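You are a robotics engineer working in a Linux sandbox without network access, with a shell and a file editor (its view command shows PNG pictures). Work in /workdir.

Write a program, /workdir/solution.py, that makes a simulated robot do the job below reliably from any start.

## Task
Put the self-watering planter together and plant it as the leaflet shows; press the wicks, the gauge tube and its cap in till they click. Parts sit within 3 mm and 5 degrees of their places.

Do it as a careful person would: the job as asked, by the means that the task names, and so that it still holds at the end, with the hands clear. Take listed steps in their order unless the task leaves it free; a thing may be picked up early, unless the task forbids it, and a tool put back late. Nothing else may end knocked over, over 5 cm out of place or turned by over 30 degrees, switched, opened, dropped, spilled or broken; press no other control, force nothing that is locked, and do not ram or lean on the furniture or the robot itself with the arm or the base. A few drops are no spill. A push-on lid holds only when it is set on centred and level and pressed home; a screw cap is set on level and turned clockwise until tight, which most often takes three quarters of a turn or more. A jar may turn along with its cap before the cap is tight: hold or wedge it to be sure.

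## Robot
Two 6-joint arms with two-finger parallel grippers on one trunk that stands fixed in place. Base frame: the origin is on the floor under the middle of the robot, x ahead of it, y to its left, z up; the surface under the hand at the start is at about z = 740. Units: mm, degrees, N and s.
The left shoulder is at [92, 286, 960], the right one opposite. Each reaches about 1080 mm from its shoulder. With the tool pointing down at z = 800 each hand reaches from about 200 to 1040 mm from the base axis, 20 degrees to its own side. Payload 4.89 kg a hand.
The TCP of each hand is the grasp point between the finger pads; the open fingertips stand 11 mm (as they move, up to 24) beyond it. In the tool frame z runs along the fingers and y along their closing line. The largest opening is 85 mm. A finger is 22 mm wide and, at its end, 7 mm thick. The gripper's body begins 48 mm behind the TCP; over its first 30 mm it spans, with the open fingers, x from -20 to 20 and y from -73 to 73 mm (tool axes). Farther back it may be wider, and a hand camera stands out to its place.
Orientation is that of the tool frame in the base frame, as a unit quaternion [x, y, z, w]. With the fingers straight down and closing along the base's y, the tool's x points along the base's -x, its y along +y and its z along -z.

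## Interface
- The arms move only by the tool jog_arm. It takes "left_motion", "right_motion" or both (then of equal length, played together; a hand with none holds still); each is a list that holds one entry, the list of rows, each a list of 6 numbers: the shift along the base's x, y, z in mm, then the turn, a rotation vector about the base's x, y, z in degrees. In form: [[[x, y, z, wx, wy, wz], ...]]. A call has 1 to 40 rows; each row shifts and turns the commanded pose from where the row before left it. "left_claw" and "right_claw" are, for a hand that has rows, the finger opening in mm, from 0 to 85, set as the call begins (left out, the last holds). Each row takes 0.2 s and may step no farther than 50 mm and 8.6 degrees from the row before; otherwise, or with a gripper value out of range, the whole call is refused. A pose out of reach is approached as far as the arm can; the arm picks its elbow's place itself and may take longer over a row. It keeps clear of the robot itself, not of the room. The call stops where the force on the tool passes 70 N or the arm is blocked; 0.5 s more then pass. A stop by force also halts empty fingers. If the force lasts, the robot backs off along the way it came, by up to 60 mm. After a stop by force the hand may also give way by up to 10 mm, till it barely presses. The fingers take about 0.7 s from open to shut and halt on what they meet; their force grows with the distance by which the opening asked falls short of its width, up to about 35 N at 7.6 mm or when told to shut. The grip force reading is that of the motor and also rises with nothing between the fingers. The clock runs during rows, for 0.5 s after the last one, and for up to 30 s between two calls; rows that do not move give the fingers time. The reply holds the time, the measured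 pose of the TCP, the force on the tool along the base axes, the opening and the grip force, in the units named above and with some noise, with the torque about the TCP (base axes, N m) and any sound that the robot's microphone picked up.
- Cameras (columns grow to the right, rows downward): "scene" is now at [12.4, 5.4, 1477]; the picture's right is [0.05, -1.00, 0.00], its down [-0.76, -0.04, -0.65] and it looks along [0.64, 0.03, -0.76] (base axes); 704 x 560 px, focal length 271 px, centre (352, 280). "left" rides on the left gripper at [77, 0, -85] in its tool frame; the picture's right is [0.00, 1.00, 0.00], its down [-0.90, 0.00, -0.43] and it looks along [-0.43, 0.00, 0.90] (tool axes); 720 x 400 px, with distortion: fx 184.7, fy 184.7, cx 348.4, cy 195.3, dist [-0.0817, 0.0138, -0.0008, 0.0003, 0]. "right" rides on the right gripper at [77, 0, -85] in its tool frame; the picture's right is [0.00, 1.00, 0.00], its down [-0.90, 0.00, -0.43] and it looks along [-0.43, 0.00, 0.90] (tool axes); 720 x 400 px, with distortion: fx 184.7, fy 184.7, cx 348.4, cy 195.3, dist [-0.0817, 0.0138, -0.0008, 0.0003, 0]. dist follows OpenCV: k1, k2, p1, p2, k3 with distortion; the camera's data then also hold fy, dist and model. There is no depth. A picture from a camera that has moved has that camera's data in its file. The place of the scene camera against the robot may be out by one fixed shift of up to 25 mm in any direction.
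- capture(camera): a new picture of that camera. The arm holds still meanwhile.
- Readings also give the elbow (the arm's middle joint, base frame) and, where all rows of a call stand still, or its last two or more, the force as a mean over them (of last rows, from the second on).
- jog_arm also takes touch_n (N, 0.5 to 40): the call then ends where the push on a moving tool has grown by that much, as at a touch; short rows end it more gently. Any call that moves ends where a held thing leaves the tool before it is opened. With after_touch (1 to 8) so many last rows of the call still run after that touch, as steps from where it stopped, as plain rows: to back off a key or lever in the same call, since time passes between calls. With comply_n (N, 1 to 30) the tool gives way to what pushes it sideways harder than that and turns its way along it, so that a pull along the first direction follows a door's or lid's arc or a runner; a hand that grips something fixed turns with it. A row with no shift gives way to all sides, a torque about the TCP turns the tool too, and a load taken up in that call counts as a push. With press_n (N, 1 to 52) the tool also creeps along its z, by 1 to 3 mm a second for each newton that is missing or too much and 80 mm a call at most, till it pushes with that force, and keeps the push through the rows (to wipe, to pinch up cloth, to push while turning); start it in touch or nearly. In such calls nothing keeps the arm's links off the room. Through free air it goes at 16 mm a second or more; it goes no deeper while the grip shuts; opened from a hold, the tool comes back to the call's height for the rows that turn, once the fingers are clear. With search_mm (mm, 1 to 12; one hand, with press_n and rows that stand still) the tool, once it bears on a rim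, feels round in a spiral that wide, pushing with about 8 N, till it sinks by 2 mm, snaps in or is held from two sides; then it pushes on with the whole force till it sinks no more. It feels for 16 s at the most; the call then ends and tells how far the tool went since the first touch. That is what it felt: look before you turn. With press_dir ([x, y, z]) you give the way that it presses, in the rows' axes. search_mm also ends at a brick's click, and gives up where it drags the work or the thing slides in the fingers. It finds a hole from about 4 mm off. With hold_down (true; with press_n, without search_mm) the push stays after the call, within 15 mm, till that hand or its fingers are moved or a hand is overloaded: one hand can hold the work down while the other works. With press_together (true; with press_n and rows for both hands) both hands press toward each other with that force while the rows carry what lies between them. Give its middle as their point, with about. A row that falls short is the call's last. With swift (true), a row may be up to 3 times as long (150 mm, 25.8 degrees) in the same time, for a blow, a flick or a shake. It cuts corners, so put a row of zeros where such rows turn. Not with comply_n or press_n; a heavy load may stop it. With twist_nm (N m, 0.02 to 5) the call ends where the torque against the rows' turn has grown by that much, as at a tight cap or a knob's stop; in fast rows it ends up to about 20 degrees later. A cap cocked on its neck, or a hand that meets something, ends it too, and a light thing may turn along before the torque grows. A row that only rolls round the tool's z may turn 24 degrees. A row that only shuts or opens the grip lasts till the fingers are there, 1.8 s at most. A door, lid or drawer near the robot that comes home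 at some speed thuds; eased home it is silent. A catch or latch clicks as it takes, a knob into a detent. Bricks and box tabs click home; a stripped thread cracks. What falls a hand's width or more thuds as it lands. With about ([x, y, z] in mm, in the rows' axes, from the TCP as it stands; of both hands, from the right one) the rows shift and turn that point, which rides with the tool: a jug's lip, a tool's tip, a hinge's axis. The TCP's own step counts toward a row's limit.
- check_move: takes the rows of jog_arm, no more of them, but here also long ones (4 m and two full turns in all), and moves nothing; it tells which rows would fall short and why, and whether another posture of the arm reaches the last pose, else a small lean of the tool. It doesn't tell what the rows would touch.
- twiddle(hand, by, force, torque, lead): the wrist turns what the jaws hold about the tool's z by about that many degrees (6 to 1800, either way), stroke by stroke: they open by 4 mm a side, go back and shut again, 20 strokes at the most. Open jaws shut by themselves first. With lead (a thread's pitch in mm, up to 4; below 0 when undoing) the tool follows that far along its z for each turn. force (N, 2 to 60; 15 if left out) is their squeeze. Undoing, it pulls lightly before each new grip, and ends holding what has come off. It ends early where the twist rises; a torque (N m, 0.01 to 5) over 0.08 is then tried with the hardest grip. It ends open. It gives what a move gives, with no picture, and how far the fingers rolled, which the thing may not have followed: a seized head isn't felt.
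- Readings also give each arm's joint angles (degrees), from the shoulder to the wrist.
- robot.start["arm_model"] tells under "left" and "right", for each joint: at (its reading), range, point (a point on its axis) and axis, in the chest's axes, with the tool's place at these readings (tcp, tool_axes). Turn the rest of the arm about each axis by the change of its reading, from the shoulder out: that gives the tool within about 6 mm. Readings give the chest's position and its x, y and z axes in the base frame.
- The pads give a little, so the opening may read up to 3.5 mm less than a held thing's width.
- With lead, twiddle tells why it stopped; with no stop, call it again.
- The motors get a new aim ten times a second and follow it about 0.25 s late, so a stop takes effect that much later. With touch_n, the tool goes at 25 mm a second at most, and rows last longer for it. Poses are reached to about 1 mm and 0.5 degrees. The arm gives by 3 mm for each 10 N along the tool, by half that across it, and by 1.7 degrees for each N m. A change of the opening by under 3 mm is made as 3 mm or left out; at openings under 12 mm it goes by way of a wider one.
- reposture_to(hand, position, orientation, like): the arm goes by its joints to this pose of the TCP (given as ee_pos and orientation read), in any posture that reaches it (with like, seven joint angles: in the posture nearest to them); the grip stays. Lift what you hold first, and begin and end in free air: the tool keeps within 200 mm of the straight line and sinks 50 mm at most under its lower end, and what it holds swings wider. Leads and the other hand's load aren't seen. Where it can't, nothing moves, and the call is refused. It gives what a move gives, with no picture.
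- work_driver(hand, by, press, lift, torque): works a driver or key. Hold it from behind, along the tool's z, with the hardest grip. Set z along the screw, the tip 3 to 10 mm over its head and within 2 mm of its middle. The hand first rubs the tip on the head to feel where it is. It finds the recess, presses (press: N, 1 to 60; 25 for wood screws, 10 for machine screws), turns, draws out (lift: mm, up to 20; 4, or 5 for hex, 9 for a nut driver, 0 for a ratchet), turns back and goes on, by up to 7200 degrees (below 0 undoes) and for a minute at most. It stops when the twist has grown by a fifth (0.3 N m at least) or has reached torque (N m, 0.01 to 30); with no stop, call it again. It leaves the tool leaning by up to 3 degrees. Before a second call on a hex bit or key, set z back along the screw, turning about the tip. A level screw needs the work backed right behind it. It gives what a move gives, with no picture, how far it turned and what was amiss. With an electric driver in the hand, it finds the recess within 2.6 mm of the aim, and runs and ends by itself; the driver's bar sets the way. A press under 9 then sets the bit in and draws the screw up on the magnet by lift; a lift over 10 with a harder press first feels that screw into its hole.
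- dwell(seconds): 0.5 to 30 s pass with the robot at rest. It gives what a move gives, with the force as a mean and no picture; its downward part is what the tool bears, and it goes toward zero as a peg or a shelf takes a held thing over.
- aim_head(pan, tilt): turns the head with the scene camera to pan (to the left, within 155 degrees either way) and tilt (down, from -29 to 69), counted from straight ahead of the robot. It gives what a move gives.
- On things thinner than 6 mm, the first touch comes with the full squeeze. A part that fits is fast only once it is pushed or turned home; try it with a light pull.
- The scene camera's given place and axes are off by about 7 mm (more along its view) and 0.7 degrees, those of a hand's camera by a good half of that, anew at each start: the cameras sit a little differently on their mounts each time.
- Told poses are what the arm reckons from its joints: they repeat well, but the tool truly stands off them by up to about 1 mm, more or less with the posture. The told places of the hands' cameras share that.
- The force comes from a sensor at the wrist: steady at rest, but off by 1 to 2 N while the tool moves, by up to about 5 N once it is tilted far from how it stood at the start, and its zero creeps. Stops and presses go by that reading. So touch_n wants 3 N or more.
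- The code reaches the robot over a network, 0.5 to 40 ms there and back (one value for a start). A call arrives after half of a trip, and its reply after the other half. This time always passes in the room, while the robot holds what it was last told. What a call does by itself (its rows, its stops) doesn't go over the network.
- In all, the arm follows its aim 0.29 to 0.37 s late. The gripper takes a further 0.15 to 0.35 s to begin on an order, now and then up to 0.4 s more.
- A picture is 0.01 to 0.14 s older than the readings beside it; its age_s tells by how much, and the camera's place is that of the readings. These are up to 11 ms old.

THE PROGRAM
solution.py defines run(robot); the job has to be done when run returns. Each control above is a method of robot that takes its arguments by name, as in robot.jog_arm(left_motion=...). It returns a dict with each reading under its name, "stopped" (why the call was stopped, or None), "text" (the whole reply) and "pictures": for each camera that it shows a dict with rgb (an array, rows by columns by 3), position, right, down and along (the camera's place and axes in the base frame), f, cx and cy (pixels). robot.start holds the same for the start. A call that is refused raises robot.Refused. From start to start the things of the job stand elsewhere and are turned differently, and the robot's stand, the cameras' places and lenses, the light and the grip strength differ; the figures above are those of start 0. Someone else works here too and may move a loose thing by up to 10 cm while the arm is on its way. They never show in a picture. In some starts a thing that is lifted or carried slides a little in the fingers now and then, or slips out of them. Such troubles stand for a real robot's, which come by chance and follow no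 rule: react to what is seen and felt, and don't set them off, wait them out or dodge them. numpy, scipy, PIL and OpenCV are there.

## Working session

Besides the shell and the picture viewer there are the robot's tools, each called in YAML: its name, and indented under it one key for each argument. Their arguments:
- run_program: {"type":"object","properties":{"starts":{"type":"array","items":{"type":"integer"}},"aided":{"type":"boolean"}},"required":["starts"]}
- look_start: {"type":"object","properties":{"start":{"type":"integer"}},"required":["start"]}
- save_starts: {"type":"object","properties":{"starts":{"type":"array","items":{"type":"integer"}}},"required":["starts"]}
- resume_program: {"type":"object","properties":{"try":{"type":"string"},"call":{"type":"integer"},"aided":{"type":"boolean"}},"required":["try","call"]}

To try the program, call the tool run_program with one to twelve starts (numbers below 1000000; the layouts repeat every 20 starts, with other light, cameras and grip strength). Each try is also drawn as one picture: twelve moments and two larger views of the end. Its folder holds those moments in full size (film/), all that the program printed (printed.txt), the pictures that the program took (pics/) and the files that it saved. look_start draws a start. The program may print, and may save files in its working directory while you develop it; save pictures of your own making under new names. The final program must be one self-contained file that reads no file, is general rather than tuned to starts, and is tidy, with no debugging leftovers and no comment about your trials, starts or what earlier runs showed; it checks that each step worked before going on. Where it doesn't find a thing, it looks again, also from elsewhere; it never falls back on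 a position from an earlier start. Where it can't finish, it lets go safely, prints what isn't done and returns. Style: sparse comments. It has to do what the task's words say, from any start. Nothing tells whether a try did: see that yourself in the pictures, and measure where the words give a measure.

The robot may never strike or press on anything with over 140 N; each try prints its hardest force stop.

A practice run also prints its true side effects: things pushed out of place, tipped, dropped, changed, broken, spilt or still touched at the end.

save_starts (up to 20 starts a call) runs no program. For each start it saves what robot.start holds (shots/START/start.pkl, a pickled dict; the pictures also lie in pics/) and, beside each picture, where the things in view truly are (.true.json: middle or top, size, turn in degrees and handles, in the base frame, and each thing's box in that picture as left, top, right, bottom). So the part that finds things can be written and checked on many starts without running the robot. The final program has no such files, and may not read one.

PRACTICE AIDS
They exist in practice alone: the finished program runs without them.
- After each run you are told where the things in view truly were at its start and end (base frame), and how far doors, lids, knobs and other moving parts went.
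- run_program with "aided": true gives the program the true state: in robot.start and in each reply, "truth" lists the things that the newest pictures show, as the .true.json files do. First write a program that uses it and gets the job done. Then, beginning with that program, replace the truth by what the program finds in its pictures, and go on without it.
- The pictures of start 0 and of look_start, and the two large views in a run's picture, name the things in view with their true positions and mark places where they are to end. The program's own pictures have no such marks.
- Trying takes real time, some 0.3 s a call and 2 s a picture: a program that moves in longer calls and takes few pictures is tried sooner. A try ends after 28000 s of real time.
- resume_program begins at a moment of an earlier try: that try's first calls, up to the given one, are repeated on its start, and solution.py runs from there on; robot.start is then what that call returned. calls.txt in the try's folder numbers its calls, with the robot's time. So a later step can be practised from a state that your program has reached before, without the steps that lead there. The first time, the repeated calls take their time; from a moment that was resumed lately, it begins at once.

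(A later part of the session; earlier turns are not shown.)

```bash
cd /workdir && cat src/f_arm.py src/g_plan.py
```

```text
# ---------------------------------------------------------------- the arms

def lattice(corners, spacing=9.0):
    """Points that fill a block given by its eight corners."""
    block = corners.reshape(2, 2, 2, 3)
    for axis in range(3):
        first, last = np.moveaxis(block, axis, 0)
        count = int(np.ceil(np.linalg.norm(last - first, axis=-1).max() / spacing)) + 1
        block = np.moveaxis(np.linspace(first, last, count), 0, axis)
    return block.reshape(-1, 3)


@lru_cache(None)
def tool_balls(gap):
    """The gripper, its camera and the flange as balls (x, y, z, radius) in the tool frame."""
    parts = gripper_parts(gap) + [box((-20, 20), (-44, 44), (-100, -80))]
    points = np.vstack([lattice(part) for part in parts] + [ring(r, -82, count=16) for r in (25, 37)])
    big = [[0, 0, z, 40] for z in (-115, -140, -165, -190)] + [[42, 0, -125, 28]]
    big += [[80, y, z, 27] for y in (-10, 10) for z in (-94, -115)]
    return np.vstack([np.c_[points, np.zeros(len(points))], big])


class Posture:
    """How an arm stands for a tool pose; sign is 1 for the left arm and -1 for the right."""

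    def __init__(self, sign, tool):
        base = np.array([60.0, 420.0 * sign, 960.0])
        wrist = tool.p - 242 * tool.z
        out = max(np.hypot(*(wrist - base)[:2]), 135)
        self.heading = np.degrees(np.arctan2(*(wrist - base)[1::-1]) + sign * np.arcsin(134 / out))
        lateral = heading(self.heading + 90)
        axis = unit(np.cross(tool.z, lateral))
        bend = wrist - 100 * axis
        knuckle = bend + sign * 134 * lateral
        self.span = np.linalg.norm(knuckle - base)
        self.roll = np.degrees(np.arctan2(-axis @ tool.R[:, 1], -axis @ tool.R[:, 0]))
        self.ok = out > 230 and 240 < self.span < 810 and abs(self.roll) < 171 and abs(tool.z @ lateral) < 0.87
        forward = (knuckle - base) / self.span
        along = min((self.span ** 2 + 425 ** 2 - 392 ** 2) / (2 * self.span), 425)
        elbow = base + forward * along + np.cross(forward, lateral) * np.sqrt(425 ** 2 - along ** 2)
        links = [(wrist + 20 * tool.z, wrist - 25 * tool.z, 2, 52), (wrist, bend - 25 * axis, 4, 52),
                 (bend, knuckle + sign * 20 * lateral, 4, 52), (knuckle, elbow, 8, 48),
                 (elbow, elbow - sign * 150 * lateral, 3, 70)]
        self.balls = np.vstack([np.c_[np.linspace(a, b, n), np.full(n, r + 5.0)] for a, b, n, r in links])


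def lean_and_yaw(pose):
    lean = swing(-UP, pose.z)
    return lean, Pose(R=spin(-lean) @ pose.R @ DOWN.as_matrix().T).yaw


def glide(sign, a, b, stride, turn=7.5):
    """Poses from a to b in even steps, turning the way round that the wrist allows."""
    (lean_a, yaw_a), (lean_b, yaw_b) = lean_and_yaw(a), lean_and_yaw(b)
    first, last = Posture(sign, a), Posture(sign, b)
    expected = last.roll - first.roll + last.heading - first.heading
    swept = expected + wrap(yaw_b - yaw_a - expected)
    count = int(max(np.linalg.norm(b.p - a.p) / stride, np.hypot(swept, np.linalg.norm(lean_b - lean_a)) / turn)) + 1
    return [tool_pose(a.p + (b.p - a.p) * t, yaw_a + swept * t, lean_a + (lean_b - lean_a) * t)
            for t in np.arange(1, count + 1) / count]


class Hand:
    def __init__(self, robot, side):
        self.robot, self.side = robot, side
        self.sign = 1 if side == "left" else -1
        self.mount, self.white = LENS, 1.0
        self.load = self.hold = None
        self.clicked = False
        self.read(robot.start)
        self.claw = 85.0
        self.home = tool_pose([340, 380 if side == "left" else -330, 1090])

    def read(self, reply):
        key = self.side + "_"
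        self.pose = Pose(reply[key + "ee_pos"], Rot.from_quat(reply[key + "orientation"]).as_matrix())
        self.gap, self.squeeze = reply[key + "finger_gap"], reply[key + "gripper_force"]
        self.force = np.array(reply.get(key + "mean force", reply[key + "wrist_force"]), float)
        self.text = reply.get("text", "")
        self.clicked |= any(word in self.text for word in ("snap", "click"))

    def jog(self, poses, claw=None, still=2, **options):
        """Goes through the poses; tells whether a touch ended the move."""
        path = [self.pose, *poses]
        rows = [[float(v) for v in np.r_[b.p - a.p, turn_between(a, b)]] for a, b in zip(path, path[1:])]
        rows += [STILL] * still
        if claw is not None:
            self.claw = options[self.side + "_claw"] = float(np.clip(claw, 0, 85))
        for start in range(0, len(rows), 40):
            reply = self.robot.jog_arm(**{self.side + "_motion": [rows[start:start + 40]]}, **options)
            options.pop(self.side + "_claw", None)
            self.read(reply)
            trace_call(self, path[-1], reply, options)  #DBG
            if self.load and ("left the tool" in self.text or self.gap < self.claw + 1):
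                thing, self.load = self.load, None
                thing.pose, thing.lost = self.pose * self.hold, True
                raise Trouble(f"the {thing} slipped out of the fingers")
            if reply["stopped"] and "as was asked" in reply["stopped"]:
                return True
            if reply["stopped"] or "out of reach" in self.text:
                raise Trouble(f"the {self.side} hand stopped: {reply['stopped'] or 'out of reach'}")
        return False

    def go(self, goal, stride=20.0, **options):
        return self.jog(glide(self.sign, self.pose, goal, stride), **options)

    def lift(self, by, stride, **options):
        return self.go(self.pose.raised(by), stride, **options)

    def grip(self, claw):
        self.jog([], claw, still=4 + int(abs(claw - self.gap) / 20))

    def picture(self):
        return self.robot.capture(camera=self.side)["pictures"][self.side]

    def view(self, picture, pose):
        view = View(picture, pose * self.mount, max(self.gap - 0.4, 0), self.white)
        view.hide_gripper(pose)
        trace_view(self, picture, pose)  #DBG
        return view

    def look(self):
        return self.view(self.picture(), self.pose)

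    def balls(self, pose, gap=None, cargo=None):
        tool = tool_balls(round(self.claw if gap is None else gap))
        if cargo is not None:
            tool = np.vstack([tool, np.c_[cargo, np.zeros(len(cargo))]])
        return np.vstack([np.c_[pose(tool[:, :3]), tool[:, 3]], Posture(self.sign, pose).balls])


# ---------------------------------------------------------------- grasps and ways

AROUND = range(0, 360, 15)
LEANING = (0, 12, -12, 22, -22, 32, -32, 42, -42)


class Grip:
    """A way to hold a thing: the pads reach down to low and cross its axis bite above their tips."""

    def __init__(self, width, low, bite, spare, claw=0.0, at=(0, 0), yaws=(0, 180), tilts=LEANING, cost=0.0):
        self.width, self.low, self.bite, self.spare = width, low, bite, spare
        self.claw, self.at, self.yaws, self.tilts, self.cost = claw, at, yaws, tilts, cost

    def tool(self, yaw=0, tilt=0):
        """The tool's pose in the thing's frame."""
        aim = flat(0, 0, yaw, 0) * tool_pose([0, 0, 0], 0, [0, -tilt, 0])
        slant = np.radians(abs(tilt))
        crossing = np.r_[self.at, self.low + self.bite * np.cos(slant) + 11 * np.sin(slant)]
        shift = aim.R[:, 0] * np.sign(tilt) * min(abs(tilt) / 6, 6)
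        return aim.moved(crossing - aim.z * (tip_reach(self.width) - self.bite) + shift * [1, 1, 0])


def spins(kind, pose):
    """The poses that are as good as the given one."""
    return [Pose(pose.p, spin([0, 0, yaw])) for yaw in AROUND] if kind.stiffness is ROUND else [pose]


class Planner:
    def __init__(self, scene, hands):
        self.scene, self.hands = scene, hands

    def other(self, hand):
        return self.hands[hand is self.hands[0]]

    def room(self, hand, pose, gap=None, skip=(), cargo=None, enough=14.0, partner=None):
        """The least clearance of an arm at a pose, or -99 if it can't get there."""
        if not Posture(hand.sign, pose).ok:
            return -99.0
        balls = hand.balls(pose, gap, cargo)
        other = self.other(hand)
        mine, theirs = balls[balls[:, 3] > 0], other.balls(partner or other.home, 85)
        mine, theirs = (np.vstack([b[b[:, 3] > 0], np.r_[p([0, 0, -35]), 70]])
                        for b, p in ((mine, pose), (theirs, partner or other.home)))
        between = np.linalg.norm(mine[:, None, :3] - theirs[:, :3], axis=2) - mine[:, 3:] - theirs[:, 3]
        return min(self.scene.clearance(balls, skip, enough), between.min() - 10)

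    def rate(self, hand, pose, gaps, skip, headroom=90):
        """Higher where there is more room round the hand; far below 0 where it would touch."""
        if not Posture(hand.sign, pose.raised(headroom)).ok:
            return -99.0
        tight = min(self.room(hand, pose, gap, skip) for gap in gaps)
        room = self.room(hand, pose.raised(9), gaps[-1], skip) if 0 < tight < 14 else tight
        return room - 10 * max(1 - tight, 0) - abs(Posture(hand.sign, pose).roll) / 90

    def placing(self, hand, thing, grip, hold, goal):
        """The best of the goal's equal poses for a thing held so, with its rating."""
        gaps, headroom = [grip.width + 7], max(SEATS[thing.kind].entry + 35, 70)
        rated = [(self.rate(hand, g * hold.inv(), gaps, [thing], headroom), g) for g in spins(thing.kind, goal)]
        return max(rated, key=lambda r: r[0])

    def grasp(self, thing, grips, goal=None, hands=None, skip=()):
        """The best rating, hand, grip, pose of the thing, and tool pose in its frame."""
        best = (-np.inf,)
        poses = spins(thing.kind, thing.pose)
        ways = [(grip.cost + abs(tilt) / 4, grip, tilt) for grip in grips for tilt in grip.tilts]
        for cost, grip, tilt in sorted(ways, key=lambda w: w[0]):
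            gaps = (grip.width, grip.width + grip.spare)
            for hand in hands or self.hands:
                bonus = min(hand.sign * thing.pose.p[1] / 200, 0) - cost
                for yaw in grip.yaws if len(poses) == 1 else (0,):
                    if best[0] < 13 + bonus:
                        tool = grip.tool(yaw, tilt)
                        score, pose = max(((self.rate(hand, p * tool, gaps, [thing, *skip]), p) for p in poses),
                                          key=lambda r: r[0])
                        if goal and score + bonus > best[0]:
                            later = self.placing(hand, thing, grip, tool.inv(), goal)[0]
                            score = min(score, later) + 0.1 * (max(score, later) - 14)
                        best = max(best, (score + bonus, hand, grip, pose, tool), key=lambda o: o[0])
        return best

    def free_spot(self, hand, thing):
        """A pose on the table with much room round it, where the held thing can be laid down."""
        grid = box(np.arange(self.scene.low[0] + 90, 800, 15), np.arange(-250, 500, 15), [TABLE])
        room = np.min([t.distance(grid + UP * z) - z / 2 for t in self.scene.things if t is not thing
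                       for z in (5, 40, 70)], 0)
        worth = np.minimum(room, 70) - abs(grid[:, 1] - 200 * hand.sign) / 60 - abs(grid[:, 0] - 550) / 30
        for spot in grid[np.argsort(-worth)][:200:4]:
            poses = [flat(*spot[:2], yaw) for yaw in AROUND]
            score, pose = max(((self.rate(hand, p * hand.hold.inv(), [hand.gap + 12], [thing]), p) for p in poses),
                              key=lambda r: r[0])
            if score > 9:
                return pose
        raise Trouble("no free spot on the table")

    def way(self, hand, goal, stride):
        """Poses that lead to the goal through free air."""
        start, load = hand.pose, hand.load
        cargo = hand.hold(load.kind.cloud) if load else None

        def room(pose):
            return self.room(hand, pose, None, [load], cargo, 25.0, self.other(hand).pose)

        def drawn_in(pose, by):
            inward = unit((np.array([60, 420 * hand.sign, 0]) - pose.p) * [1, 1, 0])
            return pose.moved(inward * by * (pose.p[0] > 600))

        first, last = room(start), room(goal)
        best = (-np.inf, None)
        top = max(start.p[2], goal.p[2])
        ways = [[]] + [[drawn_in(p, back).at_height(top + up) for p in (start, goal)]
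                       for up, back in ((0, 0), (40, 0), (80, 0), (30, 60), (70, 80), (120, 60), (60, 170), (130, 170))]
        upright = tool_pose([560, 150 * hand.sign, 1040])
        ways += [[w[0], upright, w[1]] for w in ways[1:]]
        for stops in ways:
            stops = [start] + stops + [goal]
            path = [p for a, b in zip(stops, stops[1:]) for p in glide(hand.sign, a, b, 16)]
            slack = np.inf
            for pose in path:
                wanted = min(25, *(r - 2 + np.linalg.norm(pose.p - end.p) / 8 for r, end in ((first, start), (last, goal))))
                slack = min(slack, room(pose) - wanted)
                if slack <= best[0]:
                    break
            if slack > best[0]:
                best = (slack, stops)
            if slack >= 0:
                break
        if best[0] < -15 or last < -50:
            raise Trouble(f"no free way for the {hand.side} hand")
        stops = best[1]
        return [p for a, b in zip(stops, stops[1:]) for p in glide(hand.sign, a, b, stride)]
```

```bash
cd /workdir && cat src/h_worker.py src/i_job.py
```

```text
# ---------------------------------------------------------------- looking, taking, setting down

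SURVEY = [(470, 330, 1000, 0, 0), (670, 330, 1000, 0, 0), (860, 380, 1000, 0, 0), (770, 70, 1000, 0, 0),
          (620, 100, 980, -90, 0), (560, 60, 960, 0, -25), (560, 90, 980, 90, 0), (470, 60, 980, 0, 0)]
GRIPS = {
    WICK: Grip(12, 17.5, 12, 14), TUBE: Grip(22.6, 90, 14, 16), FLOAT: Grip(11.4, 99, 5, 16),
    CAP: Grip(30.6, 3, 6, 14), BASKET: Grip(58.6, 35, 5, 14, claw=54), SEEDLING: Grip(43, 41, 6, 20, claw=39),
    DECK: Grip(20.6, 1.2, 4, 18, at=(-27, ROW), yaws=(90, -90), tilts=(0,)),
    LYING_WICK: Grip(12, 1.5, 5, 12, at=(-17, 0), tilts=(0,)),
    **{kind: Grip(4, 35, 4.5, 14) for kind in LABELS.values()}}
# For a wick that lies far out or hemmed in: end to end, or from the side and askew if need be.
FETCHES = [Grip(38, 1.2, 2, 10, yaws=(90, -90))] + [
    Grip(width, 1.2, 2, 10, at=(x, 0), yaws=(askew, askew + 180), cost=abs(askew) / 7 + abs(x) / 8)
    for askew, width in ((0, 12), (15, 22), (-15, 22), (30, 30), (-30, 30), (45, 35), (-45, 35), (75, 40), (-75, 40))
    for x in ((0, 14, -14) if abs(askew) < 20 else (0,))]


class Worker:
    def __init__(self, robot):
        self.hands = [Hand(robot, "left"), Hand(robot, "right")]
        self.scene = Scene()
        self.planner = Planner(self.scene, self.hands)

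    def survey(self):
        views = []
        for attempt in range(3):
            for hand in self.hands:
                other = self.planner.other(hand)
                other.go(other.home, 45, still=0)
                shots = []
                for x, y, z, yaw, lean in SURVEY:
                    place = [x - 35 * attempt, hand.sign * (y + 25 * attempt), z]
                    hand.go(tool_pose(place, hand.sign * yaw, [0, lean, 0]), 45, claw=85, still=3)
                    shots.append((hand.picture(), hand.pose))
                pictures = [picture for picture, _ in shots]
                hand.mount, hand.white = find_mount(pictures)[0], table_colour(pictures)
                views += [hand.view(*shot) for shot in shots]
            missing = self.scene.read(views)
            if not missing:
                return
        raise Trouble("not found: " + ", ".join(missing))

    def travel(self, hand, goal, claw=None):
        other = self.planner.other(hand)
        if other.load is None and np.linalg.norm(other.pose.p - other.home.p) > 5:
            other.jog(self.planner.way(other, other.home, 45), still=0)
        if claw is not None:
            hand.claw = claw
        hand.jog(self.planner.way(hand, goal, 30 if hand.load else 45), claw, still=3)

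    def views_of(self, place, hand):
        """Pictures of the table round a place, from three sides."""
        outward = unit((place - [60, 420 * hand.sign, 0]) * [1, 1, 0])
        yaw = np.degrees(np.arctan2(outward[1], outward[0]))
        views = []
        for ahead, aside in ((-30, 0), (40, 80), (40, -80)):
            for back in range(0, 300, 30):
                spot = place + outward * (ahead - back) + np.cross(UP, outward) * aside
                pose = tool_pose([spot[0], spot[1], TABLE + (290 if hand.load else 200)], yaw)
                if self.planner.room(hand, pose, 85, enough=25) > 20:
                    self.travel(hand, pose, None if hand.load else 85)
                    views.append(hand.look())
                    break
        return views

    def find_again(self, thing):
        """Looks for a thing that is not where it was."""
        hand = max(self.hands, key=lambda h: (h.load is not None, h.sign * thing.pose.p[1]))
        centre, views = thing.pose.p * [1, 1, 0], []
        kinds = [LYING_WICK] if thing.kind is WICK else [thing.kind] if thing.kind.marks else []
        for offset in ((0, 0, 0), (-110, 0, 0), (60, 130, 0), (60, -130, 0)):
            views += self.views_of(centre + offset, hand)
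            reach = thing.kind.radius + 210
            plan = Plan(views, centre[:2] - reach, centre[:2] + reach)
            skip = [t for t in self.scene.things if t.root is thing or t is hand.load]
            for kind in kinds if views else ():
                for pose in self.scene.sightings(kind, plan, skip):
                    if kind is not SEEDLING or foliage(views, pose, thing.colour) > 0.1:
                        if kind in (TROUGH, LYING_WICK) and abs(wrap(pose.yaw - thing.pose.yaw)) > 90:
                            pose = half_turn(pose)
                        note("found again", thing, pose.p, thing.pose.p, wrap(pose.yaw - thing.pose.yaw))  #DBG
                        thing.kind, thing.lost = kind, False
                        return self.scene.shift(thing, pose)
        raise Trouble(f"the {thing} is not to be found")

    def undisturbed(self, view, target, checked):
        """Whether the other things in a picture stand where they did; looks for those that don't."""
        gone = [t for t in self.scene.things if t.on is None and t is not target.root and t not in checked
                and t.kind is not LEAFLET and self.scene.presence(t, view) < 0.12]
        for thing in gone:
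            note("gone", thing, thing.pose.p)  #DBG
            checked.append(thing)
            with suppress(Trouble):
                self.find_again(thing)
        return not gone

    def sight(self, thing, view):
        """Corrects the pose of a thing, or of what it rests on; False if that had to be searched for."""
        root = thing.root
        firm = np.maximum(root.kind.stiffness, [3, 3, 0, 0, 0, 3 * np.radians(root.kind.radius) ** 2])
        pose, quality = fit(root.kind.edges, root.pose, [view], firm)
        note("  see", root, "q", quality, "by", pose.p - root.pose.p, wrap(pose.yaw - root.pose.yaw))  #DBG
        if quality < 0.25 or apart(pose, root.pose) > 9:
            self.find_again(root)
            return False
        self.scene.shift(root, pose)
        if thing.kind is DECK and thing.on:
            pose, quality = fit(DECK_SLOTS, thing.pose, [view], (3, 3, 1e6, 1e8, 1e8, 1e8), (2.5, 2))
            note("~ slots", quality, root.pose.inv()(pose.p))  #DBG
            if quality > 0.4 and apart(pose, root.pose) < 2.2:
                self.scene.shift(thing, pose)
        return True

    def tell_ends(self, wick):
        """Finds the tapered end of a lying wick, with the camera close over its middle."""
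        evidence, checked = 0.0, []
        for attempt in range(6):
            options = []
            for hand in self.hands:
                for yaw in range(attempt * 10, 360, 30):
                    for height in (45, 70, 100, 130):
                        tool = tool_pose(wick.pose.p + UP * height, yaw)
                        tool = tool.moved((tool.p - tool(hand.mount.p)) * [1, 1, 0])
                        if self.planner.room(hand, tool, 30, enough=16) > 15:
                            cost = height + abs(Posture(hand.sign, tool).roll) / 10 - hand.sign * wick.pose.p[1] / 10
                            options.append((cost, hand, tool))
                            break
            if not options:
                return False
            _, hand, tool = min(options, key=lambda o: o[0])
            for pose in (tool.at_height(TABLE + 145), tool):
                self.travel(hand, pose, 30)
                view = hand.look()
                if not (self.sight(wick, view) and self.undisturbed(view, wick, checked)):
                    break
            else:
                evidence += taper(wick.pose, view)
                note("  taper", evidence, tool.p[2] - TABLE)  #DBG
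                if abs(evidence) > 0.7:
                    wick.pose = wick.pose if evidence > 0 else half_turn(wick.pose)
                    return True
        return False

    def take(self, thing, goal=None, grips=None, hands=None):
        """Picks a thing up and returns the hand that holds it."""
        checked = []
        for _ in range(5):
            score, hand, grip, thing.pose, tool = self.planner.grasp(thing, grips or [GRIPS[thing.kind]], goal, hands)
            note("take", thing, thing.pose.p, hand.side, "score", score, "yaw", lean_and_yaw(thing.pose * tool))  #DBG
            if score < -30:
                raise Trouble(f"no way to take the {thing}")
            rise = thing.kind.height - grip.low + 14
            self.travel(hand, (thing.pose * tool).raised(max(rise + 10, 85)), grip.width + grip.spare)
            view = hand.look()
            if not (self.sight(thing, view) and self.undisturbed(view, thing, checked)):
                continue
            hand.go((thing.pose * tool).raised(rise), 12, still=3)
            if not self.sight(thing, hand.look()):
                continue
            if not hand.go(thing.pose * tool, 4, touch_n=7):
                hand.grip(grip.claw)
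                note("  gap", hand.gap, "force", hand.force, "off", (thing.pose * tool).inv()(hand.pose.p))  #DBG
                if (8 < hand.gap < 43) if grips else abs(hand.gap - grip.width + 1) < 4:
                    hand.load, hand.hold, thing.on = thing, hand.pose.inv() * thing.pose, None
                    hand.lift(20, 5, still=0)
                    hand.lift(65, 15)
                    return hand
                hand.grip(grip.width + grip.spare)
            hand.lift(85, 10)
        raise Trouble(f"could not take the {thing}")

    def inspect(self, hand, view):
        """Measures how the held thing sits in the fingers."""
        thing = hand.load
        rolls = 1e8 if thing.kind.stiffness is ROUND else 30
        pose, quality = fit(thing.kind.edges, hand.pose * hand.hold, [view], (1, 3, 1, 30, 0.3, rolls), (8, 5, 3, 2, 2))
        change = hand.hold.inv() * hand.pose.inv() * pose  #DBG
        note("  held", thing, "q", quality, change.p, turn_between(Pose(), change), "gap", hand.gap)  #DBG
        if quality > 0.6 and thing.kind not in (SEEDLING, TUBE):
            hand.hold = hand.pose.inv() * pose

    def bring(self, hand, base, place):
        """Carries the held thing over its place on the base, measuring both on the way down."""
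        thing, entry = hand.load, SEATS[hand.load.kind].entry
        for _ in range(4):
            score, goal = self.planner.placing(hand, thing, GRIPS[thing.kind], hand.hold, base.pose * place)
            note("bring", thing, "score", score, lean_and_yaw(goal * hand.hold.inv()))  #DBG
            place, tool = base.pose.inv() * goal, goal * hand.hold.inv()
            aside = tool.R @ [-60 if thing.kind is DECK else -30, 10, 0] * [1, 1, 0]
            hovers = [tool.raised(entry + up).moved(aside * share) for up in (75, 55, 35) for share in (1, 0)]
            cargo = hand.hold(thing.kind.cloud)
            self.travel(hand, max(hovers, key=lambda p: min(self.planner.room(hand, p, None, [thing], cargo), 8)))
            for rise in (entry + 75, entry + 30, entry + 9)[thing.kind is not DECK:]:
                view = hand.look()
                self.inspect(hand, view)
                view.hide(hand.pose(hand.hold(thing.kind.cloud)))
                if not self.sight(base, view):
                    break
                tool = (base.pose * place * hand.hold.inv()).raised(rise)
                over = glide(hand.sign, hand.pose, tool.at_height(hand.pose.p[2] - 5), 10)
                hand.jog(over + glide(hand.sign, over[-1], tool.at_height(min(tool.p[2], over[-1].p[2])), 8), still=3)
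            else:
                return base.pose * place
        raise Trouble(f"could not bring the {thing} to the {base}")

    def lower(self, hand, goal):
        """Lowers the held thing into its seat, feeling round while it catches too high.
        What has slid in the fingers is off across their closing line, the more so the longer it hangs."""
        seat, grip = SEATS[hand.load.kind], GRIPS[hand.load.kind]
        closing = (goal * hand.hold.inv()).R[:, 1]
        across, lever = np.cross(UP, closing), grip.low + grip.bite
        grid = [(1.4 * (i + j % 2 / 2), 1.2 * j) for i in range(-8, 9) for j in range(-2, 3)]
        hand.clicked, start = False, seat.entry + 6
        for x, y in sorted(grid, key=lambda g: np.hypot(g[0] / (1 + lever / 45), g[1]))[:36]:
            lean = closing * np.degrees(x * lever / (lever ** 2 + 40 ** 2))
            target = goal.moved(across * x + closing * y).turned(lean) * hand.hold.inv()
            hand.go(target.raised(start), 3, still=2)
            note("  over", (hand.pose * hand.hold).p - goal.p, turn_between(goal, hand.pose * hand.hold), hand.force)  #DBG
            touched = hand.go(target.raised(-1.5), 1.0, touch_n=4)
            height = hand.pose.p[2] - target.p[2]
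            note("  lower", touched, (hand.pose * hand.hold).p - goal.p, hand.force)  #DBG
            if height < seat.play:
                return
            start = height + 4
            hand.lift(5, 2, still=0)
        raise Trouble(f"the {hand.load} does not go in")

    def press(self, hand, floor):
        """Pushes straight down till it clicks, the tool going no lower than floor."""
        aim = hand.pose.p[2]
        while not hand.clicked and hand.force[2] < 55 and hand.pose.p[2] > floor:
            hand.lift(-2, 1.0)
            aim -= 2
        note("  press", hand.clicked, hand.pose.p[2] - floor, hand.force)  #DBG
        hand.lift(hand.pose.p[2] - aim, 2.0)
        return hand.clicked

    def push_home(self, hand, thing):
        """Presses on the top of a thing with the fingertips."""
        gap = 0 if thing.kind is WICK else 7
        _, hand, _, pose, tool = self.planner.grasp(thing, [Grip(gap, thing.kind.height, 0, 0)], hands=[hand])
        self.travel(hand, (pose * tool).raised(50), gap)
        hand.go((pose * tool).raised(12), 8, still=3)
        hand.clicked = False
        hand.go((pose * tool).raised(-3), 1.0, touch_n=4)
        note("push", (pose * tool).inv()(hand.pose.p), hand.force)  #DBG
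        clicked = self.press(hand, (pose * tool).p[2] - 4)
        hand.lift(60, 10)
        return clicked

    def release(self, hand, rise=70):
        hand.load = None
        hand.grip(hand.gap + 8)
        hand.lift(15, 4, still=0)
        hand.lift(rise - 15, 15, still=3)


# ---------------------------------------------------------------- the job

class Job(Worker):
    def hand_over(self, giver):
        """Passes a wick that is held crosswise to the other hand, which takes it end on."""
        wick, taker = giver.load, self.planner.other(giver)
        wick.kind, giver.hold = WICK, giver.hold * LYING
        down, along = unit([0, -giver.sign, -1]), unit([0, -giver.sign, 1])
        meeting = Pose([540, 0, 990], np.c_[down, np.cross(along, down), along])
        self.travel(giver, meeting * giver.hold.inv())
        self.inspect(giver, giver.look())
        wick.pose = giver.pose * giver.hold
        tool = GRIPS[WICK].tool(180)
        taker.go((wick.pose * Pose([0, 0, 150]) * tool), 40, claw=30, still=0)
        for back in (60, 28):
            taker.go(wick.pose * Pose([0, 0, back]) * tool, 15, still=3)
            pose, quality = fit(WICK.edges, wick.pose, [taker.look()], (0.5, 0.5, 0.5, 1e8, 1e8, 1e8))
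            note("  meet", quality, wick.pose.inv()(pose.p))  #DBG
            wick.pose = pose if quality > 0.3 else wick.pose
        if taker.go(wick.pose * tool, 3, touch_n=6):
            raise Trouble("the hands met")
        taker.grip(0)
        note("  gap", taker.gap, taker.force)  #DBG
        taker.load, taker.hold, giver.load = wick, taker.pose.inv() * wick.pose * flat(0, 0, 180, 0), None
        giver.grip(30)
        giver.go(giver.pose.moved(-giver.pose.z * 30), 6, still=0)
        giver.go(giver.pose.moved(-giver.pose.z * 120), 30, still=0)
        giver.go(giver.home, 45, still=0)
        return taker

    def fetch(self, wick):
        """Moves a wick that lies awkwardly to a free spot."""
        hand = self.take(wick, grips=FETCHES)
        spot = self.planner.free_spot(hand, wick)
        self.travel(hand, (spot * hand.hold.inv()).raised(85))
        hand.go((spot * hand.hold.inv()).raised(8), 12)
        hand.go(spot * hand.hold.inv(), 1.0, touch_n=3)
        wick.pose = spot
        self.release(hand)
        self.find_again(wick)

    def put(self, hand, station):
        """Sets the held thing into its seat, lets go, and checks that it is there."""
        thing, seat = hand.load, SEATS[hand.load.kind]
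        base = self.scene.one(seat.base)
        goal = self.bring(hand, base, seat.at(station))
        self.lower(hand, goal)
        clicked = not seat.snaps or self.press(hand, (goal * hand.hold.inv()).p[2] - 2.5)
        thing.pose, thing.on = goal.raised(-seat.drop), base
        self.release(hand)
        if not (clicked or self.push_home(hand, thing)):
            raise Trouble(f"the {thing} did not click")
        if seat.badge:
            shades, points = seat.badge
            share = showing([hand.look()], thing.pose(points), shades)
            note("~ badge" if share > 0.6 else "badge", share)  #DBG
        thing.fitted = True

    def take_wick(self, goal):
        wick = next(w for w in self.scene.all(WICK) + self.scene.all(LYING_WICK) if not w.fitted)
        if wick.kind is WICK:
            return self.take(wick, goal)
        for _ in range(3):
            if self.tell_ends(wick) and self.planner.grasp(wick, [GRIPS[wick.kind]])[0] > 5:
                return self.hand_over(self.take(wick))
            self.fetch(wick)
        raise Trouble("can't tell the ends of a wick apart")

    def fit_part(self, kind, station, colour=""):
        goal = self.scene.one(SEATS[kind].base).pose * SEATS[kind].at(station)
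        hand = next((h for h in self.hands if h.load), None)
        if hand is None and kind is WICK:
            hand = self.take_wick(goal)
        elif hand is None:
            hand = self.take(next(t for t in self.scene.all(kind) if t.colour == colour and not t.fitted), goal)
        self.put(hand, station)

    def recover(self):
        """Brings the hands up into free air and looks for what was lost."""
        for hand in self.hands:
            if hand.pose.p[2] < TABLE + 200:
                hand.lift(min(TABLE + 200 - hand.pose.p[2], 110), 8)
        for thing in self.scene.things:
            if thing.lost:
                self.find_again(thing)

    def steps(self):
        rows = list(zip(PLANTS, STATIONS))
        return [("survey", self.survey, ()),
                *((f"wick {i + 1}", self.fit_part, (WICK, x)) for i, x in enumerate(STATIONS)),
                ("deck", self.fit_part, (DECK, 0)),
                ("tube", self.fit_part, (TUBE, GAUGE)),
                ("float", self.fit_part, (FLOAT, GAUGE)),
                ("cap", self.fit_part, (CAP, GAUGE)),
                *((f"basket {i + 1}", self.fit_part, (BASKET, x)) for i, x in enumerate(STATIONS)),
                *((f"{c} seedling", self.fit_part, (SEEDLING, x, c)) for c, x in rows),
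                *((f"{c} label", self.fit_part, (LABELS[c], x, c)) for c, x in rows)]

    def carry_out(self, step, arguments):
        for attempt in range(4):
            try:
                if attempt:
                    self.recover()
                step(*arguments)
                return True
            except Trouble as trouble:
                print(f"Trouble: {trouble}.")
                note("TROUBLE", trouble)  #DBG
                if "to be found" in str(trouble):  #DBG
                    break  #DBG
        return False


def run(robot):
    job = Job(robot)
    steps = job.steps()
    steps = resume(job, steps)  #DBG
    for index, (name, step, arguments) in enumerate(steps):
        checkpoint(job, name)  #DBG
        if not job.carry_out(step, arguments):
            print("Not done:", ", ".join(s[0] for s in steps[index:]))
            break
    checkpoint(job, "end")  #DBG
```

```bash
cd /workdir && cat tools/build.py tools/dbg.py tools/lib.py tools/odd.py tools/sub.py; ls; ls runs 2>/dev/null | tail -20
```

```text
"""build.py final | build.py [until=NAME] [from=RUN/NAME]"""
import sys,glob,base64,pickle,re
src=''.join(open(f).read() for f in sorted(glob.glob('/workdir/src/*.py')))
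a=dict(x.split('=') for x in sys.argv[1:] if '=' in x)
if 'final' in sys.argv: src=''.join(l for l in src.splitlines(True) if '#DBG' not in l)
else:
    state=''
    if 'from' in a:
        r,n=a['from'].split('/'); b=open(glob.glob(f'/workdir/runs/{r}*/state_{n}.pkl')[0],'rb').read(); state=base64.b64encode(b).decode(); print('call',pickle.loads(b)['call'])
    src+=f'\nSTATE={state!r}\nUNTIL={a.get("until","").replace("_"," ")!r}\n'+open('/workdir/tools/dbg.py').read()
open('/workdir/solution.py','w').write(src); compile(src,'s','exec')
import pickle,base64
LOG=open('log.txt','w'); CALLS=[0]; VIEWS=[]
def fmt(x):
    if isinstance(x,(float,np.floating)): return f'{x:.2f}'
    if isinstance(x,np.ndarray): return '['+' '.join(f'{v:.1f}' for v in x)+']'
    if isinstance(x,tuple): return ' '.join(map(fmt,x))
    return str(x)
def note(*a): LOG.write(f'{CALLS[0]} '+' '.join(map(fmt,a))+'\n'); LOG.flush()
def trace_call(h,last,reply,o):
    t=reply['text']; extra=[l for l in t.split('\n') if any(w in l.lower() for w in ('sound','heard','click','snap','thud','short','slip','left the'))]
    if reply['stopped'] or extra: note('   !',reply['stopped'],*extra)
    note('~',h.side[0],h.pose.p,'err',h.pose.p-last.p,turn_between(last,h.pose),'F',h.force,'gap',h.gap,h.squeeze,'t',reply['time_s'])
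def trace_view(h,p,pose):
    VIEWS.append(dict(n=p.get('n'),side=h.side,pose=(pose.p,pose.R),mount=(h.mount.p,h.mount.R),white=h.white,gap=h.gap,hold=h.load and (str(h.load),h.hold.p,h.hold.R),things=dump_things(JOB[0])))
    VIEWS[-1]['truth']=p.get('truth'); compare(h,p.get('truth'),pose)
    note('~ view',p.get('n')); pickle.dump(VIEWS,open('views.pkl','wb'))
JOB=[None]
def kind_names():
    names={id(v):k for k,v in globals().items() if isinstance(v,Kind)}; names.update({id(v):f'LABELS["{k}"]' for k,v in LABELS.items()}); return names
def dump_things(job):
    T=job.scene.things; n=kind_names()
    return [(n[id(t.kind)],t.pose.p,t.pose.R,t.colour,T.index(t.on) if t.on else None) for t in T]
def checkpoint(job,name):
    note('==',name)
    pickle.dump(dict(name=name,call=CALLS[0],low=job.scene.low,high=job.scene.high,things=dump_things(job),hands=[(h.mount.p,h.mount.R,h.white,h.pose.p,h.pose.R,h.claw) for h in job.hands]),open(f'state_{name.replace(" ","_")}.pkl','wb'))
def resume(job,steps):
    JOB[0]=job; robot=job.hands[0].robot
    class Count:
        start=robot.start
        def __getattr__(s,n):
            def f(**k):
                r=getattr(robot,n)(**k); CALLS[0]+=1
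                if n=='capture':
                    for p in r['pictures'].values(): p['n']=CALLS[0]; p['truth']=r.get('truth')
                return r
            return f
    for h in job.hands: h.robot=Count()
    names=[s[0] for s in steps]; first=0
    if STATE:
        st=pickle.loads(base64.b64decode(STATE)); first=names.index(st['name']); CALLS[0]=st['call']; S=job.scene; S.low,S.high=st['low'],st['high']
        for k,p,R,c,o in st['things']: S.add(eval(k),Pose(p,R),c)
        for t,q in zip(S.things,st['things']): t.on=None if q[4] is None else S.things[q[4]]
        for t in S.things: t.fitted=t.on is not None and t.on.kind in (TROUGH,DECK)
        for h,(mp,mR,w,p,R,c) in zip(job.hands,st['hands']): h.mount,h.white,h.pose,h.claw=Pose(mp,mR),w,Pose(p,R),c
    return steps[first:names.index(UNTIL)+1 if UNTIL else None]

FLAGGED={}
def compare(h,T,pose):
    if not T: return
    if isinstance(T,dict): T=T['things']
    for t in JOB[0].scene.things:
        key=t.kind.name.split()[-1]
        C=[q for q in T if q['name'].endswith(key) and q['name'].startswith(t.colour)]
        if not C: continue
        P=pose*h.hold if t is h.load else t.pose
        mid=P([0,0,6 if t.kind is LYING_WICK else C[0]['size'][2]/2])
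        q=min(C,key=lambda q:np.linalg.norm(q['centre']-mid)); e=q['centre']-mid
        if t.colour and t.kind is SEEDLING: e=e-flat(0,0,q['yaw'],0)({'green':(0,0,0),'pink':(1,-1,0),'purple':(0,1.4,0),'white':(.7,-.7,0)}[t.colour])
        d=np.linalg.norm(e)
        if key in('wick','basket') and d>30 and not(key=='basket' and len(C)==4): continue
        if t is h.load: note('   T held' if d>2 or abs(q['tilt']-P.tilt)>2 and t.kind is not LYING_WICK else '~ T held',t,e,'tilt',q['tilt'],'yaw',wrap(q['yaw']-P.yaw))
        elif not any(t is k.load for k in JOB[0].hands) and (d>3.5 or q['tilt'] not in (0,1,2,90)) and np.linalg.norm(e-FLAGGED.get(id(t),99))>2.5:
            FLAGGED[id(t)]=e; note('   T off',t,mid,e,'tilt',q['tilt'])
import glob,pickle,json,sys,time
from PIL import Image
import os
for f in sorted(glob.glob('/workdir/src/*.py')): exec(compile(open(f).read(),f,'exec'))
if os.path.exists('/workdir/v/a.png'): os.remove('/workdir/v/a.png')
np.set_printoptions(suppress=True,linewidth=170,precision=2)
def survey(s):
    d=f'/workdir/runs/{"007" if s<10 else "008"}_start{s}'
    log=pickle.load(open(d+'/log.pkl','rb')); fs=[f for f in sorted(glob.glob(d+'/pics/*.png')) if '/000_' not in f]
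    out=[]
    for (k,p,pos,q,j),f in zip(log,fs):
        p['rgb']=np.array(Image.open(f).convert('RGB')); out.append((k,p,Pose(pos,Rot.from_quat(q).as_matrix())))
    return out
def truth(s):
    T={}
    for c in ['scene','left','right']:
        for t in json.load(open(f'/workdir/shots/{s}/pics/000_{c}.true.json'))['things']: T[(t['name'],tuple(t['centre']))]=t
    return list(T.values())
def stack(rows,name='/workdir/v/a.png'):
    R=[]
    for r in rows:
        r=[np.clip(i if i.ndim==3 else np.dstack([i]*3),0,255).astype(np.uint8) for i in r]
        h=max(i.shape[0] for i in r); R.append(np.hstack([np.pad(i,((0,h-i.shape[0]),(0,2),(0,0))) for i in r]))
    w=max(r.shape[1] for r in R)
    Image.fromarray(np.vstack([np.pad(r,((0,2),(0,w-r.shape[1]),(0,0))) for r in R])).save(name)
def tool_of(p,T,mode=0):
    u,_,vt=np.linalg.svd(np.array([p['right'],p['down'],p['along']]).T); R=u@vt@LENS.R.T
    return Pose(T.p,R) if mode==0 else Pose(p['position']-R@LENS.p,R) if mode==1 else T
def mount(x): return LENS*Pose(x[:3],spin(x[3:]))
def white_of(P):
    a=np.vstack([p['rgb'][:220:4,::4].reshape(-1,3) for p in P]).astype(float); return np.median(a[(a[:,2]>1.25*a[:,0])&(a[:,2]>60)],0)
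def obs(part,pose,view,reach):
    points,along=part.outline(view,pose); world=pose(points); px=view.project(world)
    keep=view.sees(px)&(np.linalg.norm(view.plain(world),axis=1)<2.0)
    if keep.sum()<1: return None
    points,along,world,px=points[keep],along[keep],world[keep],px[keep]
    slope=np.stack([view.project(world+0.1*a)-px for a in np.eye(3)],2)*10
    t=unit(np.einsum('nij,nj->ni',slope,along@pose.R.T)); n=np.c_[-t[:,1],t[:,0]]
    o,w=view.edges(view.layer(part.mix),px,n,reach,part.contrast)
    return dict(o=o,w=w,g=np.einsum('nij,ni->nj',slope,n),world=world,pts=points,along=along,n=n,px=px)
def draw(v,items,k=3,pad=25,gamma=.8,size=None):
    im=cv2.resize((255*(v.raw/255)**gamma).astype(np.uint8),None,fx=k,fy=k,interpolation=cv2.INTER_CUBIC); A=[]
    for parts,pose in items:
        for part in parts:
            px=v.project(pose(part.outline(v,pose)[0])); A.append(px)
            for p in px: cv2.circle(im,tuple((p*k+(k-1)/2).round().astype(int).tolist()),0,(255,0,0),-1)
    A=np.vstack(A); lo=A.min(0)-pad; hi=A.max(0)+pad
    if size: c=(lo+hi)/2; lo=c-np.array(size)/2; hi=c+np.array(size)/2
    lo=(np.maximum(lo,0)*k).astype(int); hi=(np.maximum(hi,1)*k).astype(int)
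    return im[lo[1]:hi[1],lo[0]:hi[0]]
def tpose(s,name):
    t=[t for t in truth(s) if name in t['name']]
    return [flat(*q['centre'][:2],q['yaw']) for q in t]
def views(s):
    X=pickle.load(open('/workdir/v/gripX.pkl','rb')); S=survey(s); W={h:table_colour([p for k,p,T in S if k==h]) for h in ('left','right')}; V=[]
    for k,p,T in S:
        v=View(p,T*mount(X[2*s+(k=='right')]),85,W[k]); v.hide_gripper(T); V.append(v)
    return V
def dims(G,items,reach=3,far=400):
    """G: name->parts; items: (pose,views). Prints outward x,y, dx,dy,dz per group."""
    names=list(G); H=np.eye(5*len(G))*.3; b=np.zeros(5*len(G)); cnt=np.zeros(len(G))
    for pose,V in items:
        for v in V:
            for i,n in enumerate(names):
                for part in G[n]:
                    o=obs(part,pose,v,reach)
                    if o is None: continue
                    gl=o['g']@pose.R; out=np.cross(o['along'],UP); J=np.c_[gl[:,:2]*out[:,:2],gl]
                    w=o['w']*(np.linalg.norm(o['world']-v.lens.p,axis=1)<far)/(1+(o['o']/1.5)**2); s=slice(5*i,5*i+5)
                    H[s,s]+=(J.T*w)@J; b[s]+=(J.T*w)@o['o']; cnt[i]+=w.sum()
    for n,d,c in zip(names,np.linalg.solve(H,b).reshape(-1,5),cnt): print(n,d,round(c))
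def profile(part,items,bins,reach=3,far=300):
    A=[]
    for pose,V in items:
        for v in V:
            o=obs(part,pose,v,reach)
            if o is None: continue
            k=(np.linalg.norm(o['world']-v.lens.p,axis=1)<far)&(o['w']>.5)
            A.append(np.c_[o['pts'][:,2],o['o']/np.linalg.norm(o['g'],axis=1),(unit(o['g'])@pose.R)[:,2]][k])
    A=np.vstack(A)
    for lo,hi in zip(bins,bins[1:]):
        m=(A[:,0]>=lo)&(A[:,0]<hi); s=f'z {lo}..{hi}:'
        for a,b in ((-1,-.6),(-.6,-.25),(-.25,.25),(.25,.6),(.6,1)):
            k=m&(A[:,2]>=a)&(A[:,2]<b); s+=f' {np.median(A[k,1]):6.2f}({k.sum():4d})' if k.sum()>3 else ' '*13
        print(s)
def close(ns,run='004_start9'):
    X=pickle.load(open('/workdir/v/gripX.pkl','rb')); S=survey(9); V=[]
    for n in ns:
        f=glob.glob(f'/workdir/runs/{run}/pics/{n:03d}_*.png')[0]; h='left' if 'left' in f else 'right'
        p=json.load(open(f[:-4]+'.json')); p['rgb']=np.array(Image.open(f).convert('RGB'))
        T=tool_of(p,None,1); T=Pose(T.p-T.R@([-.3,.45,1.7] if h=='left' else [-.2,.8,-.4]),T.R)
        v=View(p,T*mount(X[18+(h=='right')]),85,table_colour([q for k,q,_ in S if k==h])); v.hide_gripper(T); V.append(v)
    return V
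def scene(s):
    S=Scene(); S.low,S.high,T=pickle.load(open(f'/workdir/v/scene{s}.pkl','rb'))
    for k,p,R,c in T: S.add(eval(k),Pose(p,R),c)
    return S
def note(*a): pass
class FakeRobot:
    start=pickle.load(open('/workdir/shots/0/start.pkl','rb'))
def job(s):
    J=Job(FakeRobot); S=scene(s); J.scene.things=S.things; J.scene.low,J.scene.high=S.low,S.high
    for h in J.hands: h.pose=h.home
    return J
def rview(run,n):
    d=sorted(glob.glob(f'/workdir/runs/{run}*'))[-1]; A=pickle.load(open(d+'/views.pkl','rb')); i=[v['n'] for v in A].index(n); r=A[i]
    f=sorted(glob.glob(d+'/pics/*.png'),key=lambda f:int(os.path.basename(f).split('_')[0]))[i-len(A)]; p=json.load(open(f[:-4]+'.json')); p['rgb']=np.array(Image.open(f).convert('RGB'))
    T=Pose(*r['pose']); v=View(p,T*Pose(*r['mount']),max(r['gap']-.4,0),r['white']); v.hide_gripper(T); v.tool=T
    v.held=r['hold'] and T*Pose(*r['hold'][1:]); v.things=[Thing(eval(k),Pose(p,R),c) for k,p,R,c,o in r['things']]
    return v
def crop(v,box=(230,110,470,330),k=2,gamma=.8,items=()):
    im=cv2.resize((255*(v.raw/255)**gamma).astype(np.uint8),None,fx=k,fy=k,interpolation=cv2.INTER_CUBIC)
    for parts,pose in items:
        for part in parts:
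            px=v.project(pose(part.outline(v,pose)[0]))
            for p,f in zip(px,v.sees(px)): cv2.circle(im,tuple((p*k+(k-1)/2).round().astype(int).tolist()),0,(0,255,0) if f else (255,0,255),-1)
    return im[box[1]*k:box[3]*k,box[0]*k:box[2]*k]
def load_state(run,name):
    st=pickle.load(open(glob.glob(f'/workdir/runs/{run}*/state_{name}.pkl')[0],'rb')); J=Job(FakeRobot); S=J.scene; S.low,S.high=st['low'],st['high']
    for k,p,R,c,o in st['things']: S.add(eval(k),Pose(p,R),c)
    for t,q in zip(S.things,st['things']): t.on=None if q[4] is None else S.things[q[4]]
    for h,(mp,mR,w,p,R,c) in zip(J.hands,st['hands']): h.mount,h.white,h.pose,h.claw=Pose(mp,mR),w,Pose(p,R),c
    return J
def all_views(run):
    d=sorted(glob.glob(f'/workdir/runs/{run}*'))[-1]; A=pickle.load(open(d+'/views.pkl','rb')); F=sorted(glob.glob(d+'/pics/*.png'),key=lambda f:int(os.path.basename(f).split('_')[0]))[-len(A):]
    for r,f in zip(A,F):
        if not r['things']: continue
        p=json.load(open(f[:-4]+'.json')); p['rgb']=np.array(Image.open(f).convert('RGB'))
        T=Pose(*r['pose']); v=View(p,T*Pose(*r['mount']),max(r['gap']-.4,0),r['white']); v.hide_gripper(T); v.tool=T; v.n=r['n']; v.truth=r.get('truth')
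        v.held=r['hold'] and T*Pose(*r['hold'][1:]); v.name=r['hold'] and r['hold'][0]; v.things=[Thing(eval(k),Pose(p,R),c) for k,p,R,c,o in r['things']]
        for t,q in zip(v.things,r['things']): t.on=None if q[4] is None else v.things[q[4]]
        yield v
"""odd.py RUNPREFIX.. : only the unusual lines of the logs"""
import sys,glob,re
for pre in sys.argv[1:]:
  for d in sorted(glob.glob(f'/workdir/runs/{pre}*')):
    out=[]; step=''; shown=''; lowers=0; takes=0; forces=[]
    for l in open(d+'/log.txt'):
        n,_,l=l.strip().partition(' '); l=re.sub(r' +',' ',l).strip(); w=l.split(); odd=False
        if l.startswith('~'): continue
        if l.startswith('=='): step=l[3:]; lowers=takes=0; continue
        if l.startswith('!'): odd='as was asked' not in l and l!='! None heard: snap' or 'heard' in l and 'snap' not in l
        elif l.startswith('see'): q=float(w[w.index('q')+1]); b=[float(x) for x in re.search(r'\[(.*?)\]',l)[1].split()]; odd=q<.25 or max(map(abs,b))>2.5
        elif l.startswith('held'): q=float(w[w.index('q')+1]); b=[float(x) for x in re.search(r'\[(.*?)\]',l)[1].split()]; odd=q>.5 and max(map(abs,b))>1.6
        elif l.startswith('lower'): lowers+=1; odd=lowers in(2,3,5,9)
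        elif l.startswith('take'): takes+=1; odd=takes>1 or float(w[w.index('score')+1])<1
        elif l.startswith('bring'): odd=float(w[w.index('score')+1])<1
        elif l.startswith('press'): odd=w[1]!='True'; forces.append(w[-1][:-1].split('.')[0])
        elif l.startswith('taper'): odd=abs(float(w[1]))<.7
        elif l.startswith('meet'): odd=float(w[1])<.5
        elif w[0] in('gap','over'): odd=False
        else: odd=True
        if odd:
            l=re.sub(r'-0\.0\b','0',l); l=re.sub(r'\.0\b','',l).replace('np.float64','').replace('; the commanded pose is now the measured one','').replace('(the readings are from after the stop)','')
            out.append((f'[{step}] ' if step!=shown else '')+n+' '+l[:150]); shown=step
    print('#',d.split('/')[-1],'calls',n,'snap',' '.join(forces),open(d+'/printed.txt').read()[:160].strip())
    for l in out[:int(__import__('os').environ.get('N',25))]: print('  ',l)
def sub(f,*pairs):
    s=open('/workdir/src/'+f).read()
    for a,b in zip(pairs[::2],pairs[1::2]):
        assert a in s,a
        s=s.replace(a,b)
    open('/workdir/src/'+f,'w').write(s)
def swap(f,start,end,new):
    s=open('/workdir/src/'+f).read(); a=s.index(start); b=s.index(end,a+1) if end else len(s)
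    open('/workdir/src/'+f,'w').write(s[:a]+new+s[b:])
pics
runs
shots
solution.py
src
start0
tools
v
016_start4
016_start5
016_start6
016_start7
016_start8
016_start9
017_start10
017_start11
017_start12
017_start13
017_start14
018_start11
019_start11
020_start11
021_start11
022_start13
023_start11
024_start11
025_start11
026_start11
```

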